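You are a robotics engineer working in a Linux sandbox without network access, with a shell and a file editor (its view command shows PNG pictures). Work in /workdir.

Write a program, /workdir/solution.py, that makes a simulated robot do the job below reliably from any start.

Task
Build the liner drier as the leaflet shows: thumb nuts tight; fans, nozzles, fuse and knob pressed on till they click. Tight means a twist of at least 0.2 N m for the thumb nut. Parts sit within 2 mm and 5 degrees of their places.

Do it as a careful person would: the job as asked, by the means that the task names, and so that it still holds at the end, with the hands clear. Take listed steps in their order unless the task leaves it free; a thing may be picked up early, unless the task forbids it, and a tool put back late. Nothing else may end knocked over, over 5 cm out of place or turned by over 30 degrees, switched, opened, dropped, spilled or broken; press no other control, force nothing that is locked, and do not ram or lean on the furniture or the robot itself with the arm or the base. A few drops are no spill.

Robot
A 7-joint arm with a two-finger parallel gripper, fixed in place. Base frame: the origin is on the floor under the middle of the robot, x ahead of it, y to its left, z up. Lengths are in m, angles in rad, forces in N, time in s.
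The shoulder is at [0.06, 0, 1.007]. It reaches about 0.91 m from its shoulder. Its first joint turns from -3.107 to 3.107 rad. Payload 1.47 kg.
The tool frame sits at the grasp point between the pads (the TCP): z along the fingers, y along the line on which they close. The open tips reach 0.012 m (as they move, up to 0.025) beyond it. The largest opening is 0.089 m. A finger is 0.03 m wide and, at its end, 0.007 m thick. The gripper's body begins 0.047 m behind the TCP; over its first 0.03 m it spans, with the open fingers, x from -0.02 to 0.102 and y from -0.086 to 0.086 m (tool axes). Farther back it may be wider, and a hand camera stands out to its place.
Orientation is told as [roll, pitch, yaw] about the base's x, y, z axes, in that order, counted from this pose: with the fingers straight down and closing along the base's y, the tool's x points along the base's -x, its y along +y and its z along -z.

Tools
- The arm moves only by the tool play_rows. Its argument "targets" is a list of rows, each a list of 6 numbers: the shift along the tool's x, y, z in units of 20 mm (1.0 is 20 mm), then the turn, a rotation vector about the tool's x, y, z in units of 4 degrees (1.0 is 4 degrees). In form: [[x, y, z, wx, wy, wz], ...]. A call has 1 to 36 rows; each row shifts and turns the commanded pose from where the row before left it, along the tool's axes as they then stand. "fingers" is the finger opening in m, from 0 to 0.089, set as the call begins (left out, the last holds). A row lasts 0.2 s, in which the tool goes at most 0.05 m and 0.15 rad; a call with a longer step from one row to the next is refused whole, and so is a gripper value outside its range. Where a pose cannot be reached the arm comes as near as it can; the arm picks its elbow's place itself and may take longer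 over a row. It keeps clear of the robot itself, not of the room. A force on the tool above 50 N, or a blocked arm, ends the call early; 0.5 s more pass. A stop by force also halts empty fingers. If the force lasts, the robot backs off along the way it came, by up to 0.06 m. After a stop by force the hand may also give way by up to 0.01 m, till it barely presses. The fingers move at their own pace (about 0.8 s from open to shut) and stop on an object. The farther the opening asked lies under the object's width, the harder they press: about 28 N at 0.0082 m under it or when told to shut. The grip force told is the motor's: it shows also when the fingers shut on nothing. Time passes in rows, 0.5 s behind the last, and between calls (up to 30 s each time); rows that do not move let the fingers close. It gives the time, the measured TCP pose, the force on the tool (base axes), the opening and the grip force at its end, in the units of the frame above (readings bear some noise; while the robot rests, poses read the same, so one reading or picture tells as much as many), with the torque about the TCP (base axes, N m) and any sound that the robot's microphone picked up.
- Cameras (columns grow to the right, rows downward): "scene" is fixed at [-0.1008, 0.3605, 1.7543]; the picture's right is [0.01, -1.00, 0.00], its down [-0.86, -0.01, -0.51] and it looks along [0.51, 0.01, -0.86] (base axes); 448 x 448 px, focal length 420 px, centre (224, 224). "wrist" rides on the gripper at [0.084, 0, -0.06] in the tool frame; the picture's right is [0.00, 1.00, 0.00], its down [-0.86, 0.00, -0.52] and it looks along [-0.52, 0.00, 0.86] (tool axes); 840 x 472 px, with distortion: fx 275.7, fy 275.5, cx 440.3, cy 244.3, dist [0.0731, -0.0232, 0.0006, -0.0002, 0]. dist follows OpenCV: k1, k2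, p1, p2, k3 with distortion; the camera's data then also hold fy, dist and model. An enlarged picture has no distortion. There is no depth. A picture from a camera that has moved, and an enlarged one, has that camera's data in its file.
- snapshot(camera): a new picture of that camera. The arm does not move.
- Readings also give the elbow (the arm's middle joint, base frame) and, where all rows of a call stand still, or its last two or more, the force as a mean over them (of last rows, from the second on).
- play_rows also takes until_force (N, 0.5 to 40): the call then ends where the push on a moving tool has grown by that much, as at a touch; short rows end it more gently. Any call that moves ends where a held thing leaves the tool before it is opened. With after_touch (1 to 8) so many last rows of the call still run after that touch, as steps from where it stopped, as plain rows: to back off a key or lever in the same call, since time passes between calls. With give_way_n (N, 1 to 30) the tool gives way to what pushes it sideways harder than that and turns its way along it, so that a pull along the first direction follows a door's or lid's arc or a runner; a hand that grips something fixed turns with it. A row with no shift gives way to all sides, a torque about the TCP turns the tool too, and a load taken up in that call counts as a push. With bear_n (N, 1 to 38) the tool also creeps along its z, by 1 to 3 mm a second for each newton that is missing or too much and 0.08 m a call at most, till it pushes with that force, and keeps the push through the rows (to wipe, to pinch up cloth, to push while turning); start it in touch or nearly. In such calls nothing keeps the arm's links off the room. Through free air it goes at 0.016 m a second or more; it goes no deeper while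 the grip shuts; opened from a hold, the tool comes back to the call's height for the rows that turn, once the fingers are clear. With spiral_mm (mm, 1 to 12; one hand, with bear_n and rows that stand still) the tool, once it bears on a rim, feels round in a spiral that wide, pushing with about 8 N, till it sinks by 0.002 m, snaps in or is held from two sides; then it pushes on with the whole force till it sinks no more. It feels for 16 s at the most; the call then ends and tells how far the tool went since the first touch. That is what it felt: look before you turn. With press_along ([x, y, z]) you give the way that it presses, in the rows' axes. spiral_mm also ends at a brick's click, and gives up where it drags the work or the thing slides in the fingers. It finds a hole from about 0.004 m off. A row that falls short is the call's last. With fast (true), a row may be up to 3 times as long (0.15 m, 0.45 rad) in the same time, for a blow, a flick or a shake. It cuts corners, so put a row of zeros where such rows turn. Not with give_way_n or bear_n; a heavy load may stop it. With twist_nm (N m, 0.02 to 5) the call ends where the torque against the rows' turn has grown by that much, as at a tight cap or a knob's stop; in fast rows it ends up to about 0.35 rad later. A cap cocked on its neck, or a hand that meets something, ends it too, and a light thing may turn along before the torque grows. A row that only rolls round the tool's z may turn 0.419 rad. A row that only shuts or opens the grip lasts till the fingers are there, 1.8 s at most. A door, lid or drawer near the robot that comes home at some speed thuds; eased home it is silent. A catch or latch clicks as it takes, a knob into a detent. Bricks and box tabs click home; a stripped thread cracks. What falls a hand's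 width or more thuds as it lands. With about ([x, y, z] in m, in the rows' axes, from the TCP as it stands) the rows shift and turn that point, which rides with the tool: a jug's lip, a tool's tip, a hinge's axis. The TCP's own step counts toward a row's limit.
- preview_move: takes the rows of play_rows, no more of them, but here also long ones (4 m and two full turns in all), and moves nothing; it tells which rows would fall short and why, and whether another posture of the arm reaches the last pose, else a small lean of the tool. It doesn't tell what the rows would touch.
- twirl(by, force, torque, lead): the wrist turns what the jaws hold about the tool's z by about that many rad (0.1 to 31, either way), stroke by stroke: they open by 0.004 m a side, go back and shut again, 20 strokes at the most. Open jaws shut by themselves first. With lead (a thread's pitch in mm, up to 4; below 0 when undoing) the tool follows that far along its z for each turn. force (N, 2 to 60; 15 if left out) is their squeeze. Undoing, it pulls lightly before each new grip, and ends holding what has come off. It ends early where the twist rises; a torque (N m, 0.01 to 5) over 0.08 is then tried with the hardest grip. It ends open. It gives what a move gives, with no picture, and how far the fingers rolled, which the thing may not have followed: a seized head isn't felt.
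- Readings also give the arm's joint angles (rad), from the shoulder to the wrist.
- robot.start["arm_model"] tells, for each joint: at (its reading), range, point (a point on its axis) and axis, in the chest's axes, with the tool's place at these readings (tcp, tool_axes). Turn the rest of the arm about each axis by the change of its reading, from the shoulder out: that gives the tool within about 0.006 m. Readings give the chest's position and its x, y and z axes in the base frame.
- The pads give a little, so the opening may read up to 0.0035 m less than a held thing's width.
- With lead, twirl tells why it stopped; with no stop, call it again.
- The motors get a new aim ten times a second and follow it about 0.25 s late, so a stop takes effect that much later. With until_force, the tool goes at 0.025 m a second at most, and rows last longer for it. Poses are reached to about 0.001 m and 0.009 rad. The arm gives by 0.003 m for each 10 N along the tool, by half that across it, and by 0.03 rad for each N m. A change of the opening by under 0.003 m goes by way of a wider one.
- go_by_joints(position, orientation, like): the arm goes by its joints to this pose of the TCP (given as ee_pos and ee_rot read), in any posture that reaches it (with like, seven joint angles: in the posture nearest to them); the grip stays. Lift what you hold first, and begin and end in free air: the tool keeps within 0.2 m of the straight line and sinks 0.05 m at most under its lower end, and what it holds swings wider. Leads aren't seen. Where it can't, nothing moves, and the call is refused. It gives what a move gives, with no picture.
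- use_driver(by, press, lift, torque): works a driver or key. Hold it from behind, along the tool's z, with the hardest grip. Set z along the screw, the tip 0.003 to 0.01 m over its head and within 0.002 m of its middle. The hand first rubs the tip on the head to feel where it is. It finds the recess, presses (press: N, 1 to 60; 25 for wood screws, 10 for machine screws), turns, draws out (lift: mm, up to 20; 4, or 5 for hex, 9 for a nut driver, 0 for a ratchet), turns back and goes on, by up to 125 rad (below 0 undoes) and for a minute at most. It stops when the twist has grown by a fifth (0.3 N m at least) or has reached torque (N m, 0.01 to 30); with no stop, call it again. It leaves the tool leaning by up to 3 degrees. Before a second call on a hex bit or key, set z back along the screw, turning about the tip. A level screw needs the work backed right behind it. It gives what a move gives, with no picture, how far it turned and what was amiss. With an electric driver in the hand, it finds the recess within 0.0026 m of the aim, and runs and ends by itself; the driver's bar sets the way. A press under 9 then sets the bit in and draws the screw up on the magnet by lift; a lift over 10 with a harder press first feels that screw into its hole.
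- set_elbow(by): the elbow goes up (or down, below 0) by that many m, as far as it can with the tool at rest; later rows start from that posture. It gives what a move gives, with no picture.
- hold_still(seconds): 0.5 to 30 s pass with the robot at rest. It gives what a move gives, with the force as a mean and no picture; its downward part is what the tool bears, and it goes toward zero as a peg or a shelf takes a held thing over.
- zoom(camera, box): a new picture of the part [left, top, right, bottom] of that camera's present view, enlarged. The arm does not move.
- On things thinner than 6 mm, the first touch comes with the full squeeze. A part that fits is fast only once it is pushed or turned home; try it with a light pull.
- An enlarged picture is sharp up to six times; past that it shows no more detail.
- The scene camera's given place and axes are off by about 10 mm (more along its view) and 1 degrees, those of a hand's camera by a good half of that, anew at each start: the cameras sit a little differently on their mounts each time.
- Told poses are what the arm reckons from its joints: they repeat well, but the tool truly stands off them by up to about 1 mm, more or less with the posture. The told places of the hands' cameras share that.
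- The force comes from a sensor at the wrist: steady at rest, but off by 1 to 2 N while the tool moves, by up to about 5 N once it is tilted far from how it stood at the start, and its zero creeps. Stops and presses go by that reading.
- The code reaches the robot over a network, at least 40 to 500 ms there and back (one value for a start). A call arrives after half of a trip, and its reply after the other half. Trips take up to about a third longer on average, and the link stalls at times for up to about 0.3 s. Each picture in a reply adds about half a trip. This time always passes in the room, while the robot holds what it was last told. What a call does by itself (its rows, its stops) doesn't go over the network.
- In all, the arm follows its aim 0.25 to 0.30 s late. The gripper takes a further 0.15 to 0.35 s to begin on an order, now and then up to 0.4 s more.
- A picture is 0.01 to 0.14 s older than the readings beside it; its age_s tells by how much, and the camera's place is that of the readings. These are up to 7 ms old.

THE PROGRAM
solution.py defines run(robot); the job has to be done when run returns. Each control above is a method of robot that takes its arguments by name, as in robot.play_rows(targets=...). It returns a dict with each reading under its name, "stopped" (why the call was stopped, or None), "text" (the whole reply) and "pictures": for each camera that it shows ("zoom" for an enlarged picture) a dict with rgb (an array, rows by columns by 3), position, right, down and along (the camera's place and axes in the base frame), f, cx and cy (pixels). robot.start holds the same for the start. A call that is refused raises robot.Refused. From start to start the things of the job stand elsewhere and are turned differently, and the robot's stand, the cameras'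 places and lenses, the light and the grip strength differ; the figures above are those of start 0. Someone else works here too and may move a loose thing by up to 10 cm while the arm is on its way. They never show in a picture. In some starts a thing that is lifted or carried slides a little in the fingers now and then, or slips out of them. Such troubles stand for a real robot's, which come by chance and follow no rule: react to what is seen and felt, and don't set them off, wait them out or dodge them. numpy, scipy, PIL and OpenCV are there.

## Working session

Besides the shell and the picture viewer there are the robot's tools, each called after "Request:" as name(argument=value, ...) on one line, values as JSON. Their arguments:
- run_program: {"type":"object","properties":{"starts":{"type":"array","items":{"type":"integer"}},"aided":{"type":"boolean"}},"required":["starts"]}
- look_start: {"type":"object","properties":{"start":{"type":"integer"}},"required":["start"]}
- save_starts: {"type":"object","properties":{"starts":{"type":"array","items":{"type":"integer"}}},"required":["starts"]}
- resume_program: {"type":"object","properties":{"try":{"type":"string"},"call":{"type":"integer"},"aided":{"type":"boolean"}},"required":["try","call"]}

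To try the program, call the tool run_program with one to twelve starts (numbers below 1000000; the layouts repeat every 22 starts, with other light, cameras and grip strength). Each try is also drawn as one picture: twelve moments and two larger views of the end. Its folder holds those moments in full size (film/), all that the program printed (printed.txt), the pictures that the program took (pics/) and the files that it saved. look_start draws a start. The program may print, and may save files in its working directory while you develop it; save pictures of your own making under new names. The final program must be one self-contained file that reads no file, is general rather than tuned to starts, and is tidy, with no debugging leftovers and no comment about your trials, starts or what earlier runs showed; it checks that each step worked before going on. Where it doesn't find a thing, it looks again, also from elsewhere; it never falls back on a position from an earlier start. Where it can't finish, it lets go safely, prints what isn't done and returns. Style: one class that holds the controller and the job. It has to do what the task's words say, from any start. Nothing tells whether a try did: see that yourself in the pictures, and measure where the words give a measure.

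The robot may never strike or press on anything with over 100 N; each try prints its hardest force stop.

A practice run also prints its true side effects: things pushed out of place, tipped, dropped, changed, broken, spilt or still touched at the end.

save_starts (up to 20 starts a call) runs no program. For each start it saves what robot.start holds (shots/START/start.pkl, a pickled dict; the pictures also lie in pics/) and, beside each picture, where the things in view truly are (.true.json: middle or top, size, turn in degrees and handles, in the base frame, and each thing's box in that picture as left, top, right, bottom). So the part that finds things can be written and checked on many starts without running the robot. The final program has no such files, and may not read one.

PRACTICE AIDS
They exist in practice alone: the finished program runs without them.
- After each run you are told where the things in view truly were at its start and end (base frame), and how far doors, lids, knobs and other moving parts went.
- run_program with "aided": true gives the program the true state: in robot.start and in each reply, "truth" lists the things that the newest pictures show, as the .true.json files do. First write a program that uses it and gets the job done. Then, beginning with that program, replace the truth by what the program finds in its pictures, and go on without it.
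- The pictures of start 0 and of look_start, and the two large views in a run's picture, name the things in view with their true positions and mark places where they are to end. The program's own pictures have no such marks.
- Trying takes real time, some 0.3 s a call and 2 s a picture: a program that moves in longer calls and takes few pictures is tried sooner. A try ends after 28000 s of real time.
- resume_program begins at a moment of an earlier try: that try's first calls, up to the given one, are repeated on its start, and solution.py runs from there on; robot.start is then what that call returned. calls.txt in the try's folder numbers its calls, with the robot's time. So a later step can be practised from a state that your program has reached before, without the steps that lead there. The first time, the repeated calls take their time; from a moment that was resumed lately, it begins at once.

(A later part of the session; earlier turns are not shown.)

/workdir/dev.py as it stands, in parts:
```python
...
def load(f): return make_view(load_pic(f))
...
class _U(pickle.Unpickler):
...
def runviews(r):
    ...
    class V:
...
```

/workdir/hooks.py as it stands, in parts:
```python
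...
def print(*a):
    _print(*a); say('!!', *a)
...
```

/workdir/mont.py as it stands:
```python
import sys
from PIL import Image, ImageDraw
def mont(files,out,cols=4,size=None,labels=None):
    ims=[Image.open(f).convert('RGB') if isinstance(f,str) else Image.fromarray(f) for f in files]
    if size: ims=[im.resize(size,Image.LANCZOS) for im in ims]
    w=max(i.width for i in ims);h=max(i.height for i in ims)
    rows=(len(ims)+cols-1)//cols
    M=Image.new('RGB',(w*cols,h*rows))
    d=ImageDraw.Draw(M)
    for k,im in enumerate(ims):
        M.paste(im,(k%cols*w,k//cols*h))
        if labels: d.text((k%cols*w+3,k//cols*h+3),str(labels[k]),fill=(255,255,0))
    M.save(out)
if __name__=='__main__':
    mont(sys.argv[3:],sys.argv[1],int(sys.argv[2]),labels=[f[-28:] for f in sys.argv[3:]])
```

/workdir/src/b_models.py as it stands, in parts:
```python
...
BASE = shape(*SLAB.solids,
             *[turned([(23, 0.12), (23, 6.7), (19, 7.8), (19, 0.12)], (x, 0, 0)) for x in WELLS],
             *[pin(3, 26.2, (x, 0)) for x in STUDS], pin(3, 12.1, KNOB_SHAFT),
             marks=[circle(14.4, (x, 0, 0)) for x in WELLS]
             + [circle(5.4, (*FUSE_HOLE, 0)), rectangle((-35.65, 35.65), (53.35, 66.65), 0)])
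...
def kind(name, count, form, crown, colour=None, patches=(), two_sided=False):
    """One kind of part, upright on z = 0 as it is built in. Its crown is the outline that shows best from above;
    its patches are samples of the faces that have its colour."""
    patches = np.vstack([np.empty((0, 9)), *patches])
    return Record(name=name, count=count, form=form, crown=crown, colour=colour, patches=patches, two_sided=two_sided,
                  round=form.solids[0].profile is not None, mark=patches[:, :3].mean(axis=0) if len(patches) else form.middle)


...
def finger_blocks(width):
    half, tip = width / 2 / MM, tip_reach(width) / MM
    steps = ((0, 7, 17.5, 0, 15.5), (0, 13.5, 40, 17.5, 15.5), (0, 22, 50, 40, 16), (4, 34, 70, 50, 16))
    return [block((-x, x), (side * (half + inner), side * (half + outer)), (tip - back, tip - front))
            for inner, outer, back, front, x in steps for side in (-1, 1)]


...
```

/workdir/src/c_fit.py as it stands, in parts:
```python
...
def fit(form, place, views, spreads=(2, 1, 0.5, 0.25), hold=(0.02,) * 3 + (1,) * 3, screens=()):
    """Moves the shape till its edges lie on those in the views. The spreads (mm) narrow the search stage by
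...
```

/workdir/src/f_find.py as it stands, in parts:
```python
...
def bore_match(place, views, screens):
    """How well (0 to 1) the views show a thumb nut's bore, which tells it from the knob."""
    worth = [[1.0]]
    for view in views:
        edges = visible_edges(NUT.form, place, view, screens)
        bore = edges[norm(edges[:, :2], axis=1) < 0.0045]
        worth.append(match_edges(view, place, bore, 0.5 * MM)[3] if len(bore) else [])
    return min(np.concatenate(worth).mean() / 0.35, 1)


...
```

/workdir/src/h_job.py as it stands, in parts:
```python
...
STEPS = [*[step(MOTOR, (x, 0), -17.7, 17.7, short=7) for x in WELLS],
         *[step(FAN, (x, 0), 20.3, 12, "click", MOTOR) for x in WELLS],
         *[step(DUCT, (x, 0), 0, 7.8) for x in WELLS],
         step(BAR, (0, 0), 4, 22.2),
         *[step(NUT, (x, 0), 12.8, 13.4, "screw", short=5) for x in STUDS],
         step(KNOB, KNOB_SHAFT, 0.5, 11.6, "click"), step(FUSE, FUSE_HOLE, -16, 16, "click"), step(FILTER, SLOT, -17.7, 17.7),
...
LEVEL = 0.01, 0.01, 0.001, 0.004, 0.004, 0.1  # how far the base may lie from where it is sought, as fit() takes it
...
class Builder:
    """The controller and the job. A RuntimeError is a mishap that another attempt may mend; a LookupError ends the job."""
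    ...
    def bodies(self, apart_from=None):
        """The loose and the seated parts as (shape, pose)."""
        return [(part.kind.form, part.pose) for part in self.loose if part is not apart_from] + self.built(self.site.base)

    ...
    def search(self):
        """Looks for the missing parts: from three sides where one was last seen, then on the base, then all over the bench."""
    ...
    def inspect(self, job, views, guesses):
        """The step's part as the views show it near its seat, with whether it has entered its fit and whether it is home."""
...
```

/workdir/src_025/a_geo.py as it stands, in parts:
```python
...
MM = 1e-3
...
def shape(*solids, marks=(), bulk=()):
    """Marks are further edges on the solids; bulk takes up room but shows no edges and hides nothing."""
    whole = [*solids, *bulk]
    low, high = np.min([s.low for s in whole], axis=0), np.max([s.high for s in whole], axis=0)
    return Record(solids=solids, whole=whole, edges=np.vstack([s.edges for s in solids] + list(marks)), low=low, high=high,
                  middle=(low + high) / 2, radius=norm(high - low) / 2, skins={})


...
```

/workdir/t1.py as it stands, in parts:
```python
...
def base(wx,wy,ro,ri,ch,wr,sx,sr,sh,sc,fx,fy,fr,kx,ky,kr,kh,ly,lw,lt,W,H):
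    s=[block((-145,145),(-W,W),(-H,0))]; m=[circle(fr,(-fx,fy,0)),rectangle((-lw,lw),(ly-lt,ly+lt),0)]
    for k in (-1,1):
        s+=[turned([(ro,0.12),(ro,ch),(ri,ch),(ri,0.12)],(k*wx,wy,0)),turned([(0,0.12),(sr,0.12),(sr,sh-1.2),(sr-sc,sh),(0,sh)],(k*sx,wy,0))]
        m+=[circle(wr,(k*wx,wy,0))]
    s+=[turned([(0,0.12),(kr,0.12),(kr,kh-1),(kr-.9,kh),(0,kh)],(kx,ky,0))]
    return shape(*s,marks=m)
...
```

```bash
cd /workdir && sed -i 's/worth).mean() \/ 0.35, 1)/worth).mean() \/ 0.25, 1)/' src/f_find.py && cat > t46.py <<'E'
# replay of inspect on logged views
from dev import *
import re
res={}
for r in sys.argv[1:]:
    R='runs/'+r; V,st=runviews(r); L=[l.strip() for l in open(R+'/full.txt')]; b=Builder.__new__(Builder); b.remap=lambda:None
    for j,l in enumerate(L):
        if l.startswith('=== step'): i=int(l.split()[2])
        elif l.startswith('#'): w=float(re.search(r' w([\d.]+)',l)[1])*MM; n=int(l.split()[0][1:])
        elif l.startswith('inspect HOME') and (j+1<len(L) and L[j+1].startswith('=== step')) and os.path.exists(R+'/o%04d_insp.jpg'%(n+2)):
            s=pickle.load(gzip.open(R+'/state%02d.pkl'%(i+1))); b.site=Record(base=s['site'][3]); b.seated=STEPS[:i]; b.loose=[]
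            vs=[V[n+1],V[n+2]]
            for v in vs: v.screens=[(shape(*finger_blocks(w)),v.tool)]
            x=b.inspect(STEPS[i],vs,[STEPS[i].seat]); bs=fit(BASE,b.site.base,vs,(2,1,.5,.25),LEVEL,b.bodies()+[(STEPS[i].kind.form,b.site.base@STEPS[i].seat)]).share
            res.setdefault(STEPS[i].kind.name,[]).append((x.share,float(l.split()[4]),bs))
            if not x.home: print(r,i,'NOT',x.share,l)
    cal=[V[k] for k in [int(l.split()[0]) for l in open(R+'/calls.txt') if 'zoom' in l][9:13]]; s=pickle.load(gzip.open(R+'/state00.pkl'))
    print(r,'cal shares',[round(float(fit(BASE,s['site'][3],[v],(1,.5,.25)).share),2) for v in cal],flush=True)
for k,a in res.items(): a=np.array(a); print(k,len(a),'new',np.percentile(a[:,0],[0,50]).round(2),'old',np.percentile(a[:,1],[0,50]).round(2),'base',np.percentile(a[:,2],[0,50]).round(2))
E
export OMP_NUM_THREADS=1; python3 t46.py 025_start25 025_start27 025_start34 025_start35 025_start36 020_start23 > v/r1.txt 2>&1 & python3 t46.py 025_start39 025_start40 025_start46 025_start51 025_start52 020_start38 > v/r2.txt 2>&1; wait; cat v/r1.txt v/r2.txt
```

```text
025_start25 cal shares [0.78, 0.78, 0.8, 0.72]
025_start27 cal shares [0.73, 0.75, 0.78, 0.69]
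025_start34 cal shares [0.74, 0.73, 0.72, 0.75]
025_start35 cal shares [0.69, 0.75, 0.67, 0.72]
025_start36 cal shares [0.77, 0.8, 0.77, 0.74]
020_start23 cal shares [0.74, 0.76, 0.77, 0.71]
motor 12 new [0.65 0.75] old [0.66 0.73] base [0.61 0.74]
fan 12 new [0.62 0.68] old [0.61 0.65] base [0.54 0.66]
duct 12 new [0.57 0.59] old [0.58 0.62] base [0.56 0.63]
clamp bar 6 new [0.8  0.84] old [0.76 0.8 ] base [0.55 0.62]
thumb nut 12 new [0.5  0.56] old [0.54 0.6 ] base [0.51 0.65]
knob 6 new [0.65 0.68] old [0.66 0.69] base [0.52 0.6 ]
fuse 6 new [0.63 0.72] old [0.64 0.74] base [0.57 0.64]
filter 5 new [0.57 0.61] old [0.56 0.6 ] base [0.7  0.73]
heater barrel 10 new [0.56 0.68] old [0.56 0.68] base [0.6  0.64]
nozzle 5 new [0.61 0.68] old [0.58 0.68] base [0.62 0.64]
025_start39 cal shares [0.78, 0.77, 0.78, 0.79]
025_start40 cal shares [0.78, 0.79, 0.8, 0.85]
025_start46 cal shares [0.77, 0.78, 0.8, 0.75]
025_start51 cal shares [0.77, 0.78, 0.81, 0.76]
025_start52 cal shares [0.77, 0.77, 0.78, 0.78]
020_start38 cal shares [0.66, 0.69, 0.68, 0.66]
motor 12 new [0.69 0.79] old [0.69 0.77] base [0.62 0.75]
fan 12 new [0.66 0.68] old [0.64 0.67] base [0.58 0.68]
duct 12 new [0.56 0.61] old [0.58 0.63] base [0.55 0.67]
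clamp bar 6 new [0.75 0.83] old [0.74 0.8 ] base [0.54 0.63]
thumb nut 12 new [0.49 0.57] old [0.52 0.61] base [0.57 0.69]
knob 6 new [0.68 0.7 ] old [0.67 0.69] base [0.64 0.69]
fuse 6 new [0.69 0.74] old [0.71 0.75] base [0.64 0.69]
filter 6 new [0.59 0.73] old [0.59 0.72] base [0.63 0.73]
heater barrel 12 new [0.61 0.66] old [0.61 0.67] base [0.56 0.64]
nozzle 6 new [0.65 0.7 ] old [0.64 0.67] base [0.52 0.61]
```

```bash
cd /workdir && ls && cat build.sh && cat opts.py && wc -l src/*.py
```

```text
L
R
S
__pycache__
build.sh
dev.py
ed.py
hooks.py
hooks2.py
lib0.py
lib1.py
m.py
mont.py
old_job.py
opts.py
pics
rect.py
runs
shots
solution.py
src
src_015
src_020
src_025
start0
t1.py
t10.py
t11.py
t12.py
t13.py
t14.py
t15.py
t16.py
t17.py
t18.py
t19.py
t2.py
t20.py
t21.py
t22.py
t23.py
t24.py
t25.py
t26.py
t27.py
t28.py
t29.py
t3.py
t30.py
t31.py
t32.py
t33.py
t34.py
t35.py
t36.py
t37.py
t38.py
t39.py
t3b.py
t4.py
t40.py
t41.py
t42.py
t43.py
t44.py
t45.py
t46.py
t5.py
t6.py
t7.py
t8.py
t9.py
v
#!/bin/bash
# ./build.sh [dev]
cd /workdir; cat src/*.py > solution.py; [ "$1" = dev ] && cat hooks.py >> solution.py; python3 -m py_compile solution.py && wc -l solution.py
RESUME=None;STOP=99
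FAKE={}
   177 src/a_geo.py
   103 src/b_models.py
   121 src/c_fit.py
    69 src/d_arm.py
    98 src/e_map.py
   339 src/f_find.py
   274 src/g_plan.py
   665 src/h_job.py
  1846 total
```

```bash
cd /workdir && cat hooks.py hooks2.py
```

```text
# ======== DEV HOOKS
import pickle, time, os, sys
from PIL import Image
np.set_printoptions(precision=2, suppress=True, linewidth=200)
exec(open('/workdir/opts.py').read())
def mm(v): return (np.array(v) * 1000).round(2)
_print = print
def print(*a):
    _print(*a); say('!!', *a)
class Proxy:
    def __init__(s, r, n=0): s.r, s.n, s.start, s.Refused = r, n, r.start, r.Refused
    def __getattr__(s, name):
        def call(**k):
            s.n += 1
            rep = getattr(s.r, name)(**k)
            if rep.get('time_s', 0) > 2600: say('DEV TIME LIMIT'); raise SystemExit_()
            if name not in ('zoom', 'snapshot'):
                extra = {a: b for a, b in rep.items() if a not in ('stopped', 'text', 'time_s', 'ee_pos', 'ee_rot', 'wrist_force', 'wrist_torque', 'grip_width', 'grasp_force', 'joint angles', 'elbow', 'chest position', 'chest axes', 'pictures', 'truth', 'mean force', *[a for a in rep if a.startswith(('stopped in', 'hardest press', 'stops so far', 'the tool went'))], "joints allow a turn about the tool's z of")}
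                opts = ' '.join('%s=%.3g' % (a, b) for a, b in k.items() if np.isscalar(b))
                loose = [l for l in rep['text'].split('\n') if l.split(':')[0] not in rep and not l.startswith('stopped') and l.strip()]
                key = name == 'twirl' or 'bear_n' in k or (extra and name != 'set_elbow') or rep['stopped'] or loose
                line = '#%d %s %s n%d p%s F%s w%.1f' % (s.n, name[:5], opts, len(k.get('targets', ())), mm(rep['ee_pos']).round(1), np.array(rep['wrist_force']), rep['grip_width'] * 1000)
                if key: line += ' mF%s |%s|%s|%s' % (rep.get('mean force', ''), (rep['stopped'] or '').split('; the comm')[0].replace('stopped in ', '').replace('the force on the tool changed by as much as was asked', 'touch'), extra or '', loose or '')
                if key and not (name == 'play_rows' and 'until_force' in k and 'heard' not in rep and 'touch' in line): LOG.write(squeeze(line) + '\n'); LOG.flush()
                FULL.write(squeeze(line) + ' t%.1f T%s q%s\n' % (rep['time_s'], np.array(rep['wrist_torque']), np.array(rep['joint angles']))); FULL.flush()
            return rep
        return call
LOG, FULL = open('log.txt', 'w'), open('full.txt', 'w')
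import re
def squeeze(t): return re.sub(r'\|+$', '', re.sub(r'\[ +', '[', re.sub(r' +', ' ', t))).replace('it sank and bears again, or is held from two sides', 'sank')
def say(*a):
    t = squeeze(' '.join(map(str, a)))
    LOG.write(t + '\n'); LOG.flush(); FULL.write('   ' + t + '\n')
def rel(a, b):
    d = inv(a) @ b
    return '%s %s' % (mm(d[:3, 3]), np.degrees(turn_of(d)).round(1))
def wrap_method(name, before=None, after=None):
    f = getattr(Builder, name)
    def g(self, *a, **k):
        c = before(self, *a, **k) if before else None
        r = f(self, *a, **k)
        if after: after(self, r, c, *a, **k)
        return r
    setattr(Builder, name, g)
def overlay(self, view, bodies, tag):
    im = view.rgb.copy()
    for form, place in bodies:
        e = visible_edges(form, place, view)
        for p in project(view, carry(place, e[:, :3]))[0]: cv2.circle(im, (int(p[0] * 16), int(p[1] * 16)), 20, (255, 0, 255), -1, cv2.LINE_AA, 4)
    Image.fromarray(im).save('o%04d_%s.jpg' % (self.robot.n, tag), quality=88)
exec(open('/workdir/hooks2.py').read())
KN = {k.name: k for k in KINDS}
def freeze(self, i):
    st = dict(tall=[p for f, p in self.site.tall], i=i, n=self.robot.n, lens=self.lens, mount=self.mount, correction=self.correction, cast=self.cast,
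              site=(self.site.bench, self.site.bare_floor.astype(np.float16) * 0 if 0 else self.site.bare_floor, self.site.bare_fixed, self.site.base),
              loose=[(p.kind.name, p.pose) for p in self.loose], seated=len(self.seated))
    import gzip
    pickle.dump(st, gzip.open('state%02d.pkl' % i, 'wb', 1))
def thaw(robot, path):
    import gzip
    st = pickle.load(gzip.open(path))
    robot.start = dict(robot.start, pictures=dict(wrist=st['lens']))
    if 'ee_pos' not in robot.start: robot.start.update(robot.r.hold_still(seconds=0.5), pictures=dict(wrist=st['lens'])); robot.n += 1
    b = Builder(robot); b.mount, b.correction, b.cast = st['mount'], st['correction'], st['cast']
    b.site = Record(bench=st['site'][0], bare_floor=st['site'][1], bare_fixed=st['site'][2]); stand_base(b.site, st['site'][3]); b.site.tall = [(f, p) for (f, _), p in zip((LEAFLET, POLISHER), st.get('tall', []))]
    b.loose = [Record(kind=KN[k], pose=p, share=0) for k, p in st['loose']]; b.seated = STEPS[:st['i']]
    b.remap(); robot.n += st['n']
    return b, st['i']
def _do_before(self, job):
    i = [j is job for j in STEPS].index(True)
    if i >= STOP: raise SystemExit_()
    freeze(self, i); say('=== step', i, job.kind.name, 'call', self.robot.n, 'cpu %.0f' % time.process_time())
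class SystemExit_(BaseException): pass
wrap_method('do', _do_before)
def run(robot):
    robot = Proxy(robot)
    try:
        if RESUME:
            b, i = thaw(robot, RESUME)
            b.survey = lambda: None
            do = b.do; b.do = lambda j: None if any(j is k for k in STEPS[:i]) else do(j)
            b.build()
        else:
            Builder(robot).build()
    except SystemExit_:
        pass
    say('end cpu %.0f' % time.process_time())
wrap_method('calibrate', None, lambda s, r, c, *a: say('cal', rel(np.eye(4), r.error), 'views', r.views, 'base', mm(r.base[:3, 3]), r.base[2, :2] * 1000))
wrap_method('survey', None, lambda s, r, c: say('parts', [(p.kind.name[:4], round(float(p.share), 2)) for p in s.loose]))
wrap_method('plan', None, lambda s, p, c, job: say('plan none') if not p else say('plan %.2f' % p.cost, 'final' * p.final, 'loose' * p.loose, 'grip', mm(p.grip[:3, 3]).round(), np.degrees(turn_of(p.grip @ pose(axes=OUTWARD))).round(), 'r%.2f' % arm_terms(p.start @ p.grip)[1], 'lean %d' % np.degrees(angle_between((p.start @ p.grip)[:3, 2], -Z))))
def _loc(s, r, c, part, views):
    say('locate' if r else 'MOVED', 'share %.2f' % best_fit.share, rel(c, part.pose), 'tilt %.1f' % np.degrees(angle_between(part.pose[:3, 2], Z)))
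    overlay(s, views[-1], [(part.kind.form, part.pose)], 'loc')
wrap_method('locate', lambda s, part, views: part.pose, _loc)
_look = Builder.look
def _lk(s, pts):
    s.last_view = _look(s, pts); return s.last_view
Builder.look = _lk
def _mg(s, r, c, *a):
    d, t = mm((r.pose - inv(c))[:3, 3]).round(1), np.degrees(turn_of(r.pose @ c)).round(1)
    say('SLID' if np.abs(d).max() > 2.5 or np.abs(t).max() > 4 or r.share < 0.4 else 'grip', 'share %.2f' % r.share, d, t)
    overlay(s, s.last_view, [(s.held.kind.form, s.tool @ r.pose)], 'grip')
wrap_method('measure_grip', lambda s, *a: s.held.grip, _mg)
def _mb(s, r, c, views, b):
    say('base', rel(c, r))
wrap_method('measure_base', lambda s, v, b: s.site.base, _mb)
wrap_method('line_up', None, lambda s, r, c, job, local: say('seat', rel(s.site.base @ local, r), 'tool at seat', mm((r @ s.held.grip)[:3, 3])))
def _ins(s, r, c, job, views, g):
    say('inspect', 'HOME' if r.home else 'NOT', job.kind.name[:4], 'share %.2f' % r.share, rel(s.site.base @ job.seat, r.pose) if not r.home else mm((inv(s.site.base @ job.seat) @ r.pose)[:3, 3]).round(1), 'tilt %.1f' % np.degrees(angle_between(r.pose[:3, 2], Z)))
    overlay(s, views[-1], [(job.kind.form, r.pose)], 'insp')
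wrap_method('inspect', None, _ins)
wrap_method('insert', None, lambda s, r, c, *a: None if r else say('INSERT FAILED at call', s.robot.n))
wrap_method('put_down', None, lambda s, r, c, *a: say('put down', s.robot.n))
wrap_method('shove', None, lambda s, r, c, *a: say('shoved', s.robot.n))
wrap_method('scan', None, lambda s, r, c, *a: say('scan', s.robot.n))
def _rv(s, r, c, *a):
    gone = [p.kind.name for p in c if not any(p is q for q in s.loose)]; new = [(p.kind.name, round(float(p.share), 2), mm(p.pose[:3, 3]).round().tolist(), round(np.degrees(angle_between(p.pose[:3, 2], Z)))) for p in s.loose if not any(p is q for q in c)]
    if c and (gone or new or not s.all_found()):
        say('review', s.robot.n, 'gone', gone, 'new', new, 'missing', [k for k, v in s.missing().items() if v])
        overlay(s, a[0][-1], s.bodies(), 'rev')
wrap_method('review', lambda s, *a: list(s.loose), _rv)
wrap_method('make_fast', lambda s, *a: say('MAKE FAST', s.robot.n))
_fit0 = fit
def fit(form, *a, **k):
    r = _fit0(form, *a, **k)
    if form is BASE: fit.base_share = r.share
    return r
def _mb2(s, r, c, *a):
    if fit.base_share < 0.5: say('LOW base share %.2f' % fit.base_share)
wrap_method('measure_base', None, _mb2)
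wrap_method('refind_base', lambda s: say('REFIND BASE', s.robot.n))
# ---- fault injection: FAKE = {step: ('drop', fraction) | ('nopress',) | ('halfscrew',)}
def fake(s, what):
    f = FAKE.get(len(s.seated))
    return f if f and f[0] == what else None
_travel = Builder.travel
def _tv(s, goal, opening=None):
    f = s.held and fake(s, 'drop')
    if f:
        del FAKE[len(s.seated)]
        path = route(s.maps, s.tool, within_reach(goal), s.load_points())
        s.play(path[:max(int(len(path) * f[1]), 1)])
        if len(f) > 2: s.play([shifted(s.tool, np.array(f[2]))])
        say('FAKE DROP at', mm(s.held_body()[1][:3, 3]), 'base frame', mm(carry(inv(s.site.base), s.held_body()[1][:3, 3])))
        s.set_fingers(s.width + 0.02); s.set_fingers(0); s.check_hold()
    return _travel(s, goal, opening)
Builder.travel = _tv
_press = Builder.press
def _pr(s, force, **k):
    if s.held and fake(s, 'nopress'): return say('FAKE no press')
    return _press(s, force, **k)
Builder.press = _pr
_screw = Builder.screw
def _sc(s, torque):
    if fake(s, 'halfscrew'):
        del FAKE[len(s.seated)]; say('FAKE half screw')
        s.note(s.robot.twirl(by=12, force=15, torque=torque, lead=NUT_PITCH)); s.fast = False
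        return
    return _screw(s, torque)
Builder.screw = _sc
_bf0 = best_fit
def best_fit(*a, **k):
    r = _bf0(*a, **k); best_fit.share = r.share
    return r
_fa0 = find_astray
def find_astray(site, kind, *a):
    r = _fa0(site, kind, *a)
    say('ASTRAY', kind.name, r and ('%.2f' % r.share, mm(carry(inv(site.base), r.pose[:3, 3])).round().tolist(), round(np.degrees(angle_between(r.pose[:3, 2], Z)))))
    return r
```

```bash
cd /workdir && cat src/h_job.py | sed -n 1,340p
```

```text
# ---------------------------------------------------------------- the job

def step(kind, at, height, entry, finish=None, carrier=None, short=0):
    """One line of the leaflet: the part's seat on the base, how far over it the fit begins (mm), how the part is made
    fast, the kind of part that it goes onto, and how far over its seat the fingers leave it to slide or be screwed on."""
    return Record(kind=kind, seat=pose(np.r_[at, height] * MM), entry=entry * MM, finish=finish, carrier=carrier, short=short * MM)


STEPS = [*[step(MOTOR, (x, 0), -17.7, 17.7, short=7) for x in WELLS],
         *[step(FAN, (x, 0), 20.3, 12, "click", MOTOR) for x in WELLS],
         *[step(DUCT, (x, 0), 0, 7.8) for x in WELLS],
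         step(BAR, (0, 0), 4, 22.2),
         *[step(NUT, (x, 0), 12.8, 13.4, "screw", short=5) for x in STUDS],
         step(KNOB, KNOB_SHAFT, 0.5, 11.6, "click"), step(FUSE, FUSE_HOLE, -16, 16, "click"), step(FILTER, SLOT, -17.7, 17.7),
         *[step(BARREL, (x, 0), 57.5, 8.5, None, DUCT) for x in WELLS],
         *[step(NOZZLE, (x, 0), 85.5, 8.5, "click", BARREL) for x in WELLS]]
SCANS = (np.linspace(-0.43, 0.6, 9), 0.4), (np.linspace(-0.47, 0.68, 12), 0.33)
LEVEL = 0.01, 0.01, 0.001, 0.004, 0.004, 0.1  # how far the base may lie from where it is sought, as fit() takes it
GIVE = np.array([0.15, 0.15, 0.3]) * MM
NUT_TORQUES, NUT_PITCH = (0.3, 0.25), 1.0
NUT_OPENING, NUT_HOLD = 0.035, 0.0047  # the tips take a nut this far over its underside, so that the fingers pass the ducts
MOVES_PER_STEP = 25


class Builder:
    """The controller and the job. A RuntimeError is a mishap that another attempt may mend; a LookupError ends the job."""

    def __init__(self, robot):
        self.robot, self.fast = robot, False
        self.site = self.maps = self.cast = self.held = self.lost_near = None
        self.loose, self.seated, self.unsure = [], [], []
        self.note(robot.start)
        self.lens = robot.start["pictures"]["wrist"]
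        self.mount, self.correction = inv(self.tool) @ make_view(self.lens).told, np.eye(4)

    # -------- moving

    def note(self, reply):
        self.tool = pose(reply["ee_pos"], Rotation.from_euler("xyz", reply["ee_rot"]).as_matrix() @ DOWN)
        self.width, self.force = reply["grip_width"], np.array(reply["wrist_force"])
        self.elbow, self.wrist_angle = reply["elbow"], reply["joint angles"][6]
        self.fast |= any(sound in str(reply.get("heard")) for sound in ("snap", "click"))
        return reply

    def play(self, path, stride=0.04, **options):
        """Goes through the poses in straight lines, in rows no longer than stride. Tells whether a touch ended that."""
        rows, last = [], self.tool
        for target in path:
            change = np.r_[(target - last)[:3, 3], turn_of(target @ inv(last))]
            count = int(max(norm(change[:3]) / stride, norm(change[3:]) / 0.13) * 0.999) + 1
            for _ in range(count):
                move, last = inv(last) @ nudged(last, change / count), nudged(last, change / count)
                rows.append(np.r_[move[:3, 3] / 0.02, turn_of(move) / rad(4)].tolist())
        for first in range(0, len(rows), 36):
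            stopped = self.note(self.robot.play_rows(targets=rows[first:first + 36], **options))["stopped"]
            self.check_hold()
            if stopped and not options.keys() & {"until_force", "bear_n"}:
                self.regain()
                raise RuntimeError(f"the arm was stopped: {stopped}")
            if stopped:
                return True
        return False

    def settle(self, goal):
        """Takes up the joints' play, to stand as exactly as may be at a pose close by."""
        for _ in range(3):
            if norm((goal - self.tool)[:3, 3]) > 0.0004 or norm(turn_of(goal @ inv(self.tool))) > 0.01:
                self.play([goal], 0.005)

    def set_fingers(self, opening):
        self.note(self.robot.play_rows(targets=[[0] * 6], fingers=min(opening, 0.089)))

    def load_points(self):
        """Points on the hand and on what it holds, in the tool's frame."""
        points = skin(finger_blocks(0.089)[:4] + finger_blocks(0.03)[:2] + hand_blocks(0.089), 0.025)
        return np.vstack([points, carry(inv(self.held.grip), skin_of(self.held.kind.form, 0.008))]) if self.held else points

    def travel(self, goal, opening=None):
        """Takes the tool to a pose, over all that is on the bench. Empty fingers go to the opening on the way."""
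        goal, options = within_reach(goal), {} if self.held or opening is None else {"fingers": opening}
        self.play(route(self.maps, self.tool, goal, self.load_points()), **options)
        if posture(self.tool[None]).elbow[0, 2] > self.elbow[2] + 0.012:
            self.note(self.robot.set_elbow(by=0.15))
        if norm((goal - self.tool)[:3, 3]) > 0.01:
            self.regain()
            raise RuntimeError("the arm didn't get where it was sent")

    def check_hold(self):
        if self.held and self.width < 0.5 * self.held.width:
            self.lost_near, self.held = self.held_body()[1][:3, 3], None
            raise RuntimeError("the part has slipped out of the fingers")

    def regain(self):
        """Lifts the tool gently clear of the bench and takes up the posture that the plans count on."""
        if self.tool[2, 3] < 1.0:
            self.play([within_reach(shifted(self.tool, Z * (1.02 - self.tool[2, 3])))], 0.01, until_force=20)
        terms = arm_terms(self.tool)
        home = tool_from([terms[0], 0.42, 1.08, 0, 0, np.clip(terms[5], -1.5, 1.5)])
        try:
            self.note(self.robot.go_by_joints(position=home[:3, 3].tolist(), like=np.array(elbow_up_joints(home)).tolist(),
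                                              orientation=Rotation.from_matrix(home[:3, :3] @ DOWN).as_euler("xyz").tolist()))
        except self.robot.Refused:
            self.note(self.robot.set_elbow(by=0.3))

    # -------- taking pictures

    def look(self, points):
        """An enlarged picture from the hand camera that takes in the points."""
        lens, local = self.lens, carry(inv(self.tool @ self.mount @ self.correction), points)
        flat = np.clip(local[:, :2] / np.maximum(local[:, 2:], 0.01), -1.5, 1.5)
        square = np.sum(flat ** 2, axis=1, keepdims=True)
        pixels = flat * (1 + lens["dist"][0] * square + lens["dist"][1] * square ** 2) * lens["f"] + [lens["cx"], lens["cy"]]
        size = np.array(lens["rgb"].shape[1::-1])
        low, high = np.clip(pixels.min(axis=0), 0, size), np.clip(pixels.max(axis=0), 0, size)
        half = size / 2 * max(np.max((high - low) / size), 1 / 6)
        middle = np.clip((low + high) / 2, half, size - half)
        box = np.rint(np.r_[middle - half, middle + half]).astype(int).tolist()
        view = make_view(self.robot.zoom(camera="wrist", box=box)["pictures"]["zoom"], [(shape(*finger_blocks(self.width)), self.tool)])
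        view.camera, view.cast = view.told @ self.correction, self.cast
        return view

    def look_at(self, bodies, margin):
        points = np.vstack([carry(place, skin_of(form, 0.008)) for form, place in bodies])
        return self.look(np.vstack([points + axis * margin for axis in (X, -X, Y, -Y)]))

    def look_around(self, point, radius):
        return self.look(point + heading(np.arange(12) * np.pi / 6) * radius)

    def viewpoints(self, target, distance, slants):
        """Tool poses that the arm can take and that show the target from this far, and their lines of sight."""
        axes = np.array([tool_from([bearing(target), 1, 0, x, -y, roll])[:3, :3] for y in (-0.3, 0, 0.2, 0.4, 0.6, 0.8)
                         for x in (-0.3, 0, 0.3) for roll in np.linspace(-2.4, 2.4, 17)] * len(slants))
        slants = np.repeat(slants, len(axes) // len(slants))
        sights = axes[:, :, 2] * np.cos(slants)[:, None] - axes[:, :, 0] * np.sin(slants)[:, None]
        tools = np.array([pose(target - distance * sight - frame @ self.mount[:3, 3], frame) for sight, frame in zip(sights, axes)])
        arm = posture(tools)
        good = (arm.spare > 0.015) & (arm.span > 0.27) & (np.abs(arm.roll) < ROLL_LIMIT) & (arm.twist < 0.9) & (arm.bend > 0.3)
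        good &= (norm(tools[:, :2, 3] - SHOULDER[:2], axis=1) > 0.24) & (headroom(self.maps.wide, self.maps.bench, tools, self.load_points()) > 0.03)
        return tools[good], sights[good]

    def effort(self, tools):
        return 0.5 * Rotation.from_matrix(self.tool[:3, :3].T @ tools[:, :3, :3]).magnitude() + angle_between(tools[:, :3, 2], -Z)

    def circle_over(self, target, distance, count):
        """Takes the camera to so many places from which it sees the target, each from another side, and yields at each."""
        (tools, sights), used = self.viewpoints(target, distance, (0.15, 0.35)), []
        for _ in range(count if len(tools) else 0):
            cost = 0.3 * self.effort(tools) + 2 * np.abs(angle_between(sights, -Z) - 0.3 * bool(used))
            choice = (cost + sum(3 * np.maximum(0.45 - angle_between(sights, sight), 0) for sight in used)).argmin()
            used.append(sights[choice])
            self.travel(tools[choice], 0.089)
            yield

    def scan(self, stations, distance):
        """Views from above of the bench's whole length."""
        views, bench = [], self.maps.bench
        for station in stations[::-1] if carry(inv(bench), self.tool[:3, 3])[0] > 0 else stations:
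            tools, sights = self.viewpoints(carry(bench, X * station), distance, (0.1, 0.22))
            if len(tools):
                cost = 2 * angle_between(sights, -Z) - 3 * np.abs(tools[:, :3, 1] @ bench[:3, 1]) + 0.3 * self.effort(tools)
                self.travel(tools[cost.argmin()], 0.089)
                views.append(self.look(carry(bench, X * station + np.array([X * 0.15, -X * 0.15, Y * 0.27, -Y * 0.27]))))
        return views

    def views_of_work(self, count):
        """Views from so many sides of the base and what is built on it."""
        bodies = self.built(self.site.base) + [(SLAB, self.site.base)]
        return [self.look_at(bodies, 0.02) for _ in self.circle_over(self.site.base[:3, 3], 0.3, count)]

    # -------- keeping track of things

    def calibrate(self, base, scan):
        """Finds out how the camera sits on the hand, from views of the base with the hand turned four ways."""
        views, self.correction = [], np.eye(4)
        for roll, lean, slant in ((2.2, 0, 0.4), (0.8, 0.45, 0.45), (-0.8, 0, 0.4), (-2.2, 0.3, 0.4)):
            tools, _ = self.viewpoints(base[:3, 3], 0.25, (slant,))
            if len(tools):
                terms = np.array([arm_terms(tool) for tool in tools])
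                self.travel(tools[(np.abs(terms[:, 5] - roll) + 2 * norm(terms[:, 3:5] - [0, -lean], axis=1)).argmin()])
                views.append(self.look(carry(base, np.array([[x, y, 0] for x in (-0.125, 0.125) for y in (-0.06, 0.06)]))))
        result = camera_error(views + showing(scan, base, 2), base)
        self.correction = result.error
        for view in scan:
            view.camera = view.told @ self.correction
        return result

    def survey(self):
        """Finds the bench, the base and the parts."""
        bench = find_bench(make_view(self.robot.start["pictures"]["scene"]))
        if bench is None:
            self.regain()
            bench = find_bench(make_view(self.robot.snapshot(camera="scene")["pictures"]["scene"]))
        if bench is None:
            raise LookupError("the bench with the parts isn't to be seen")
        back = np.arange(MAP_SIZE[1], dtype=np.float32) * CELL + MAP_CORNER[1]
        self.maps = Record(bench=bench, wide=np.tile(np.clip(BENCH_TOP + (back - 0.17) * 2.5, 0.86, 1.1), (MAP_SIZE[0], 1)))
        self.regain()
        for stations, distance in SCANS:
            self.correction = np.eye(4)
            views = self.scan(stations, distance)
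            self.cast = np.median([cast_of(view.rgb) for view in views], axis=0)
            for view in views:
                view.cast = self.cast
            base = find_base(views, bench)
            result = base and self.calibrate(base.pose, views)
            if result and result.views >= 3:
                self.site = survey_site(views, bench)
                stand_base(self.site, result.base)
                self.review(views)
                return self.search()
        raise LookupError("the drier's base isn't to be found")

    def bodies(self, apart_from=None):
        """The loose and the seated parts as (shape, pose)."""
        return [(part.kind.form, part.pose) for part in self.loose if part is not apart_from] + self.built(self.site.base)

    def built(self, base, apart_from=None):
        return [(job.kind.form, base @ job.seat) for job in self.seated if job is not apart_from]

    def remap(self):
        stand_base(self.site, self.site.base)
        self.maps = obstacles(self.site, self.bodies())

    def missing(self):
        known = [part.kind for part in self.loose + self.seated + [self.held] if part]
        return {kind.name: kind.count - sum(other is kind for other in known) for kind in KINDS}

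    def all_found(self):
        return not any(count for name, count in self.missing().items() if name != RING.name)

    def review(self, views, around=None):
        """Strikes off the loose parts that the views show to be gone, and looks in them for all that are missing."""
        site = self.site
        for part in list(self.loose):
            form, screens = part.kind.form, self.bodies(part) + [(SLAB, site.base), *site.tall]
            clear = [view for view in views if inside(view, project(view, carry(part.pose, skin_of(form, 0.008)))[0]).all()
                     and len(visible_edges(form, part.pose, view, screens)) > 0.4 * len(form.edges)]
            if clear and max(fit(form, part.pose, [view], (1.5, 0.8, 0.5), (0.002,) * 3 + (0.1,) * 3, screens).share for view in clear) < 0.27:
                self.forget(part)
        area = [(-0.5, 0.75), (-0.22, 0.3)] if around is None else [(middle - 0.22, middle + 0.22) for middle in carry(inv(site.bench), around)[:2]]
        if any(self.missing().values()):
            self.loose += find_parts(site, views, self.missing(), self.bodies(), shifted(site.bench, Z * 0.004), *area)
        if not self.all_found() and len(views) > 1:
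            self.loose += find_parts(site, views, {**self.missing(), RING.name: 0}, self.bodies(), site.base, (-0.15, 0.15), (-0.085, 0.085))
        self.remap()

    def forget(self, part):
        self.loose = [other for other in self.loose if other is not part]
        self.lost_near = part.pose[:3, 3]

    def seek_astray(self, views, level, rows):
        for kind in KINDS:
            part = kind is not RING and self.missing()[kind.name] and views and find_astray(self.site, kind, views, self.bodies(), level, rows)
            if part:
                self.loose.append(part)
                self.remap()

    def search(self):
        """Looks for the missing parts: from three sides where one was last seen, then on the base, then all over the bench."""
        if self.lost_near is not None and not self.all_found():
            views, around = [], np.r_[self.lost_near[:2], BENCH_TOP]
            for _ in self.circle_over(around, 0.33, 3):
                views.append(self.look_around(around, 0.17))
                if len(views) > 1:
                    self.review(views, around)
                if self.all_found():
                    break
            self.seek_astray(views, pose(around - Z * 0.008, self.site.bench[:3, :3]), (-0.12, -0.04, 0.04, 0.12))
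            if not self.all_found():
                self.seek_astray(self.views_of_work(3), self.site.base, (-0.04, 0.04))
        for stations, distance in SCANS:
            if not self.all_found():
                self.review(self.scan(stations, distance))
        self.lost_near = None

    def locate(self, part, views):
        """Measures a loose part again, and forgets it if it isn't there. Tells whether it lies about as it was thought to."""
        form, middle, screens = part.kind.form, pose(part.kind.form.middle), self.bodies(part) + [(SLAB, self.site.base)]
        leans = tilts([15, 30], 30) if part.kind.round else [turn(part.pose[:3, 0] * angle) for angle in rad([-25, -12, 12, 25])]
        guesses = [rested(self.site, form, nudged(part.pose @ middle, np.r_[0, 0, 0, turn_of(lean)]) @ inv(middle)) for lean in leans]
        seen = best_fit(self.site, part.kind, [part.pose] + guesses * (len(views) == 1), views, screens, 3)
        if seen.share < 0.3 or distance(part.kind, seen.pose, part.pose) > 0.002:
            near = fit(form, part.pose, views, (1, 0.5, 0.3), (0.001,) * 3 + (0.03,) * 3, screens)
            seen = near if near.share > max(seen.share, 0.45) else seen
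        if part.kind.round:
            seen.pose[:3, :3] = swing(part.pose[:3, 2], seen.pose[:3, 2]) @ part.pose[:3, :3]
        same = seen.share > 0.3 and distance(part.kind, seen.pose, part.pose) < 0.006
        if same or seen.share > 0.45:
            part.pose = seen.pose
        else:
            self.forget(part)
        if not same:
            self.remap()
        return same

    def held_body(self):
        return self.held.kind.form, self.tool @ inv(self.held.grip)

    def measure_grip(self, view=None):
        """Measures how the held part sits in the fingers, in which it may have slid or swung."""
        held, view = self.held, view or self.look_at([self.held_body()], 0.012)
        screens = [(screen, inv(self.tool) @ at) for screen, at in view.screens + [(SLAB, self.site.base)] + self.built(self.site.base)]
        view = Record(**{**vars(view), "camera": inv(self.tool) @ view.camera, "screens": screens})
        seen = fit_held(held.kind.form, inv(held.grip), view, held.width, -self.tool[2, :3], held.exact)
        held.grip, held.known = inv(seen.pose), held.exact or seen.share > 0.36
        return seen

    def measure_base(self, views, body):
        """The base's pose as the views show it past this body. If it has been moved, the maps follow."""
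        seen = fit(BASE, self.site.base, views, (2, 1, 0.5, 0.25), LEVEL, self.bodies() + [body])
        if seen.share < 0.3:
            self.refind_base()
            raise RuntimeError("the base wasn't where it was thought to be")
        if norm(carry(seen.pose, SLAB.edges[:, :3]) - carry(self.site.base, SLAB.edges[:, :3]), axis=1).max() > 0.003:
            self.site.base = seen.pose
            self.remap()
        return seen.pose

    def refind_base(self):
        middle = self.site.base[:3, 3]
        views = [self.look_around(middle, 0.25) for _ in self.circle_over(middle, 0.38, 3)]
        fits = [fit(BASE, place, views, (6, 3, 1.5, 0.8, 0.5), LEVEL, self.built(place))
                for place in [self.site.base] + base_guesses(views, self.site.bench)]
        seen = max(fits, key=lambda result: result.share)
        if seen.share > 0.3:
            self.site.base = seen.pose
            self.remap()

    def inspect(self, job, views, guesses):
        """The step's part as the views show it near its seat, with whether it has entered its fit and whether it is home."""
        base = self.measure_base(views, (job.kind.form, self.site.base @ job.seat))
        screens, hold = self.built(base, job) + [(SLAB, base)], (0.001, 0.001, 0.005, 0.05, 0.05, 0.05)
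        fits = [fit(job.kind.form, base @ guess, views, (3, 1.5, 0.8, 0.4, 0.2), hold, screens) for guess in guesses]
        seen = max(fits, key=lambda result: result.share * (1.15 if result is fits[0] else 1))
        error, share = inv(base @ job.seat) @ seen.pose, seen.share * colour_match(job.kind, seen.pose, views, screens)
        lean, aside, height = angle_between(error[:3, 2], Z), norm(error[:2, 3]), error[2, 3]
        return Record(kind=job.kind, pose=seen.pose, share=share, home=share > 0.35 and max(aside, height, -0.6 * height) < 0.0025 and lean < rad(5),
                      entered=share > 0.35 and aside < 0.003 and height < job.entry - 0.002 and lean < rad(9))

    def check_seat(self, job):
```

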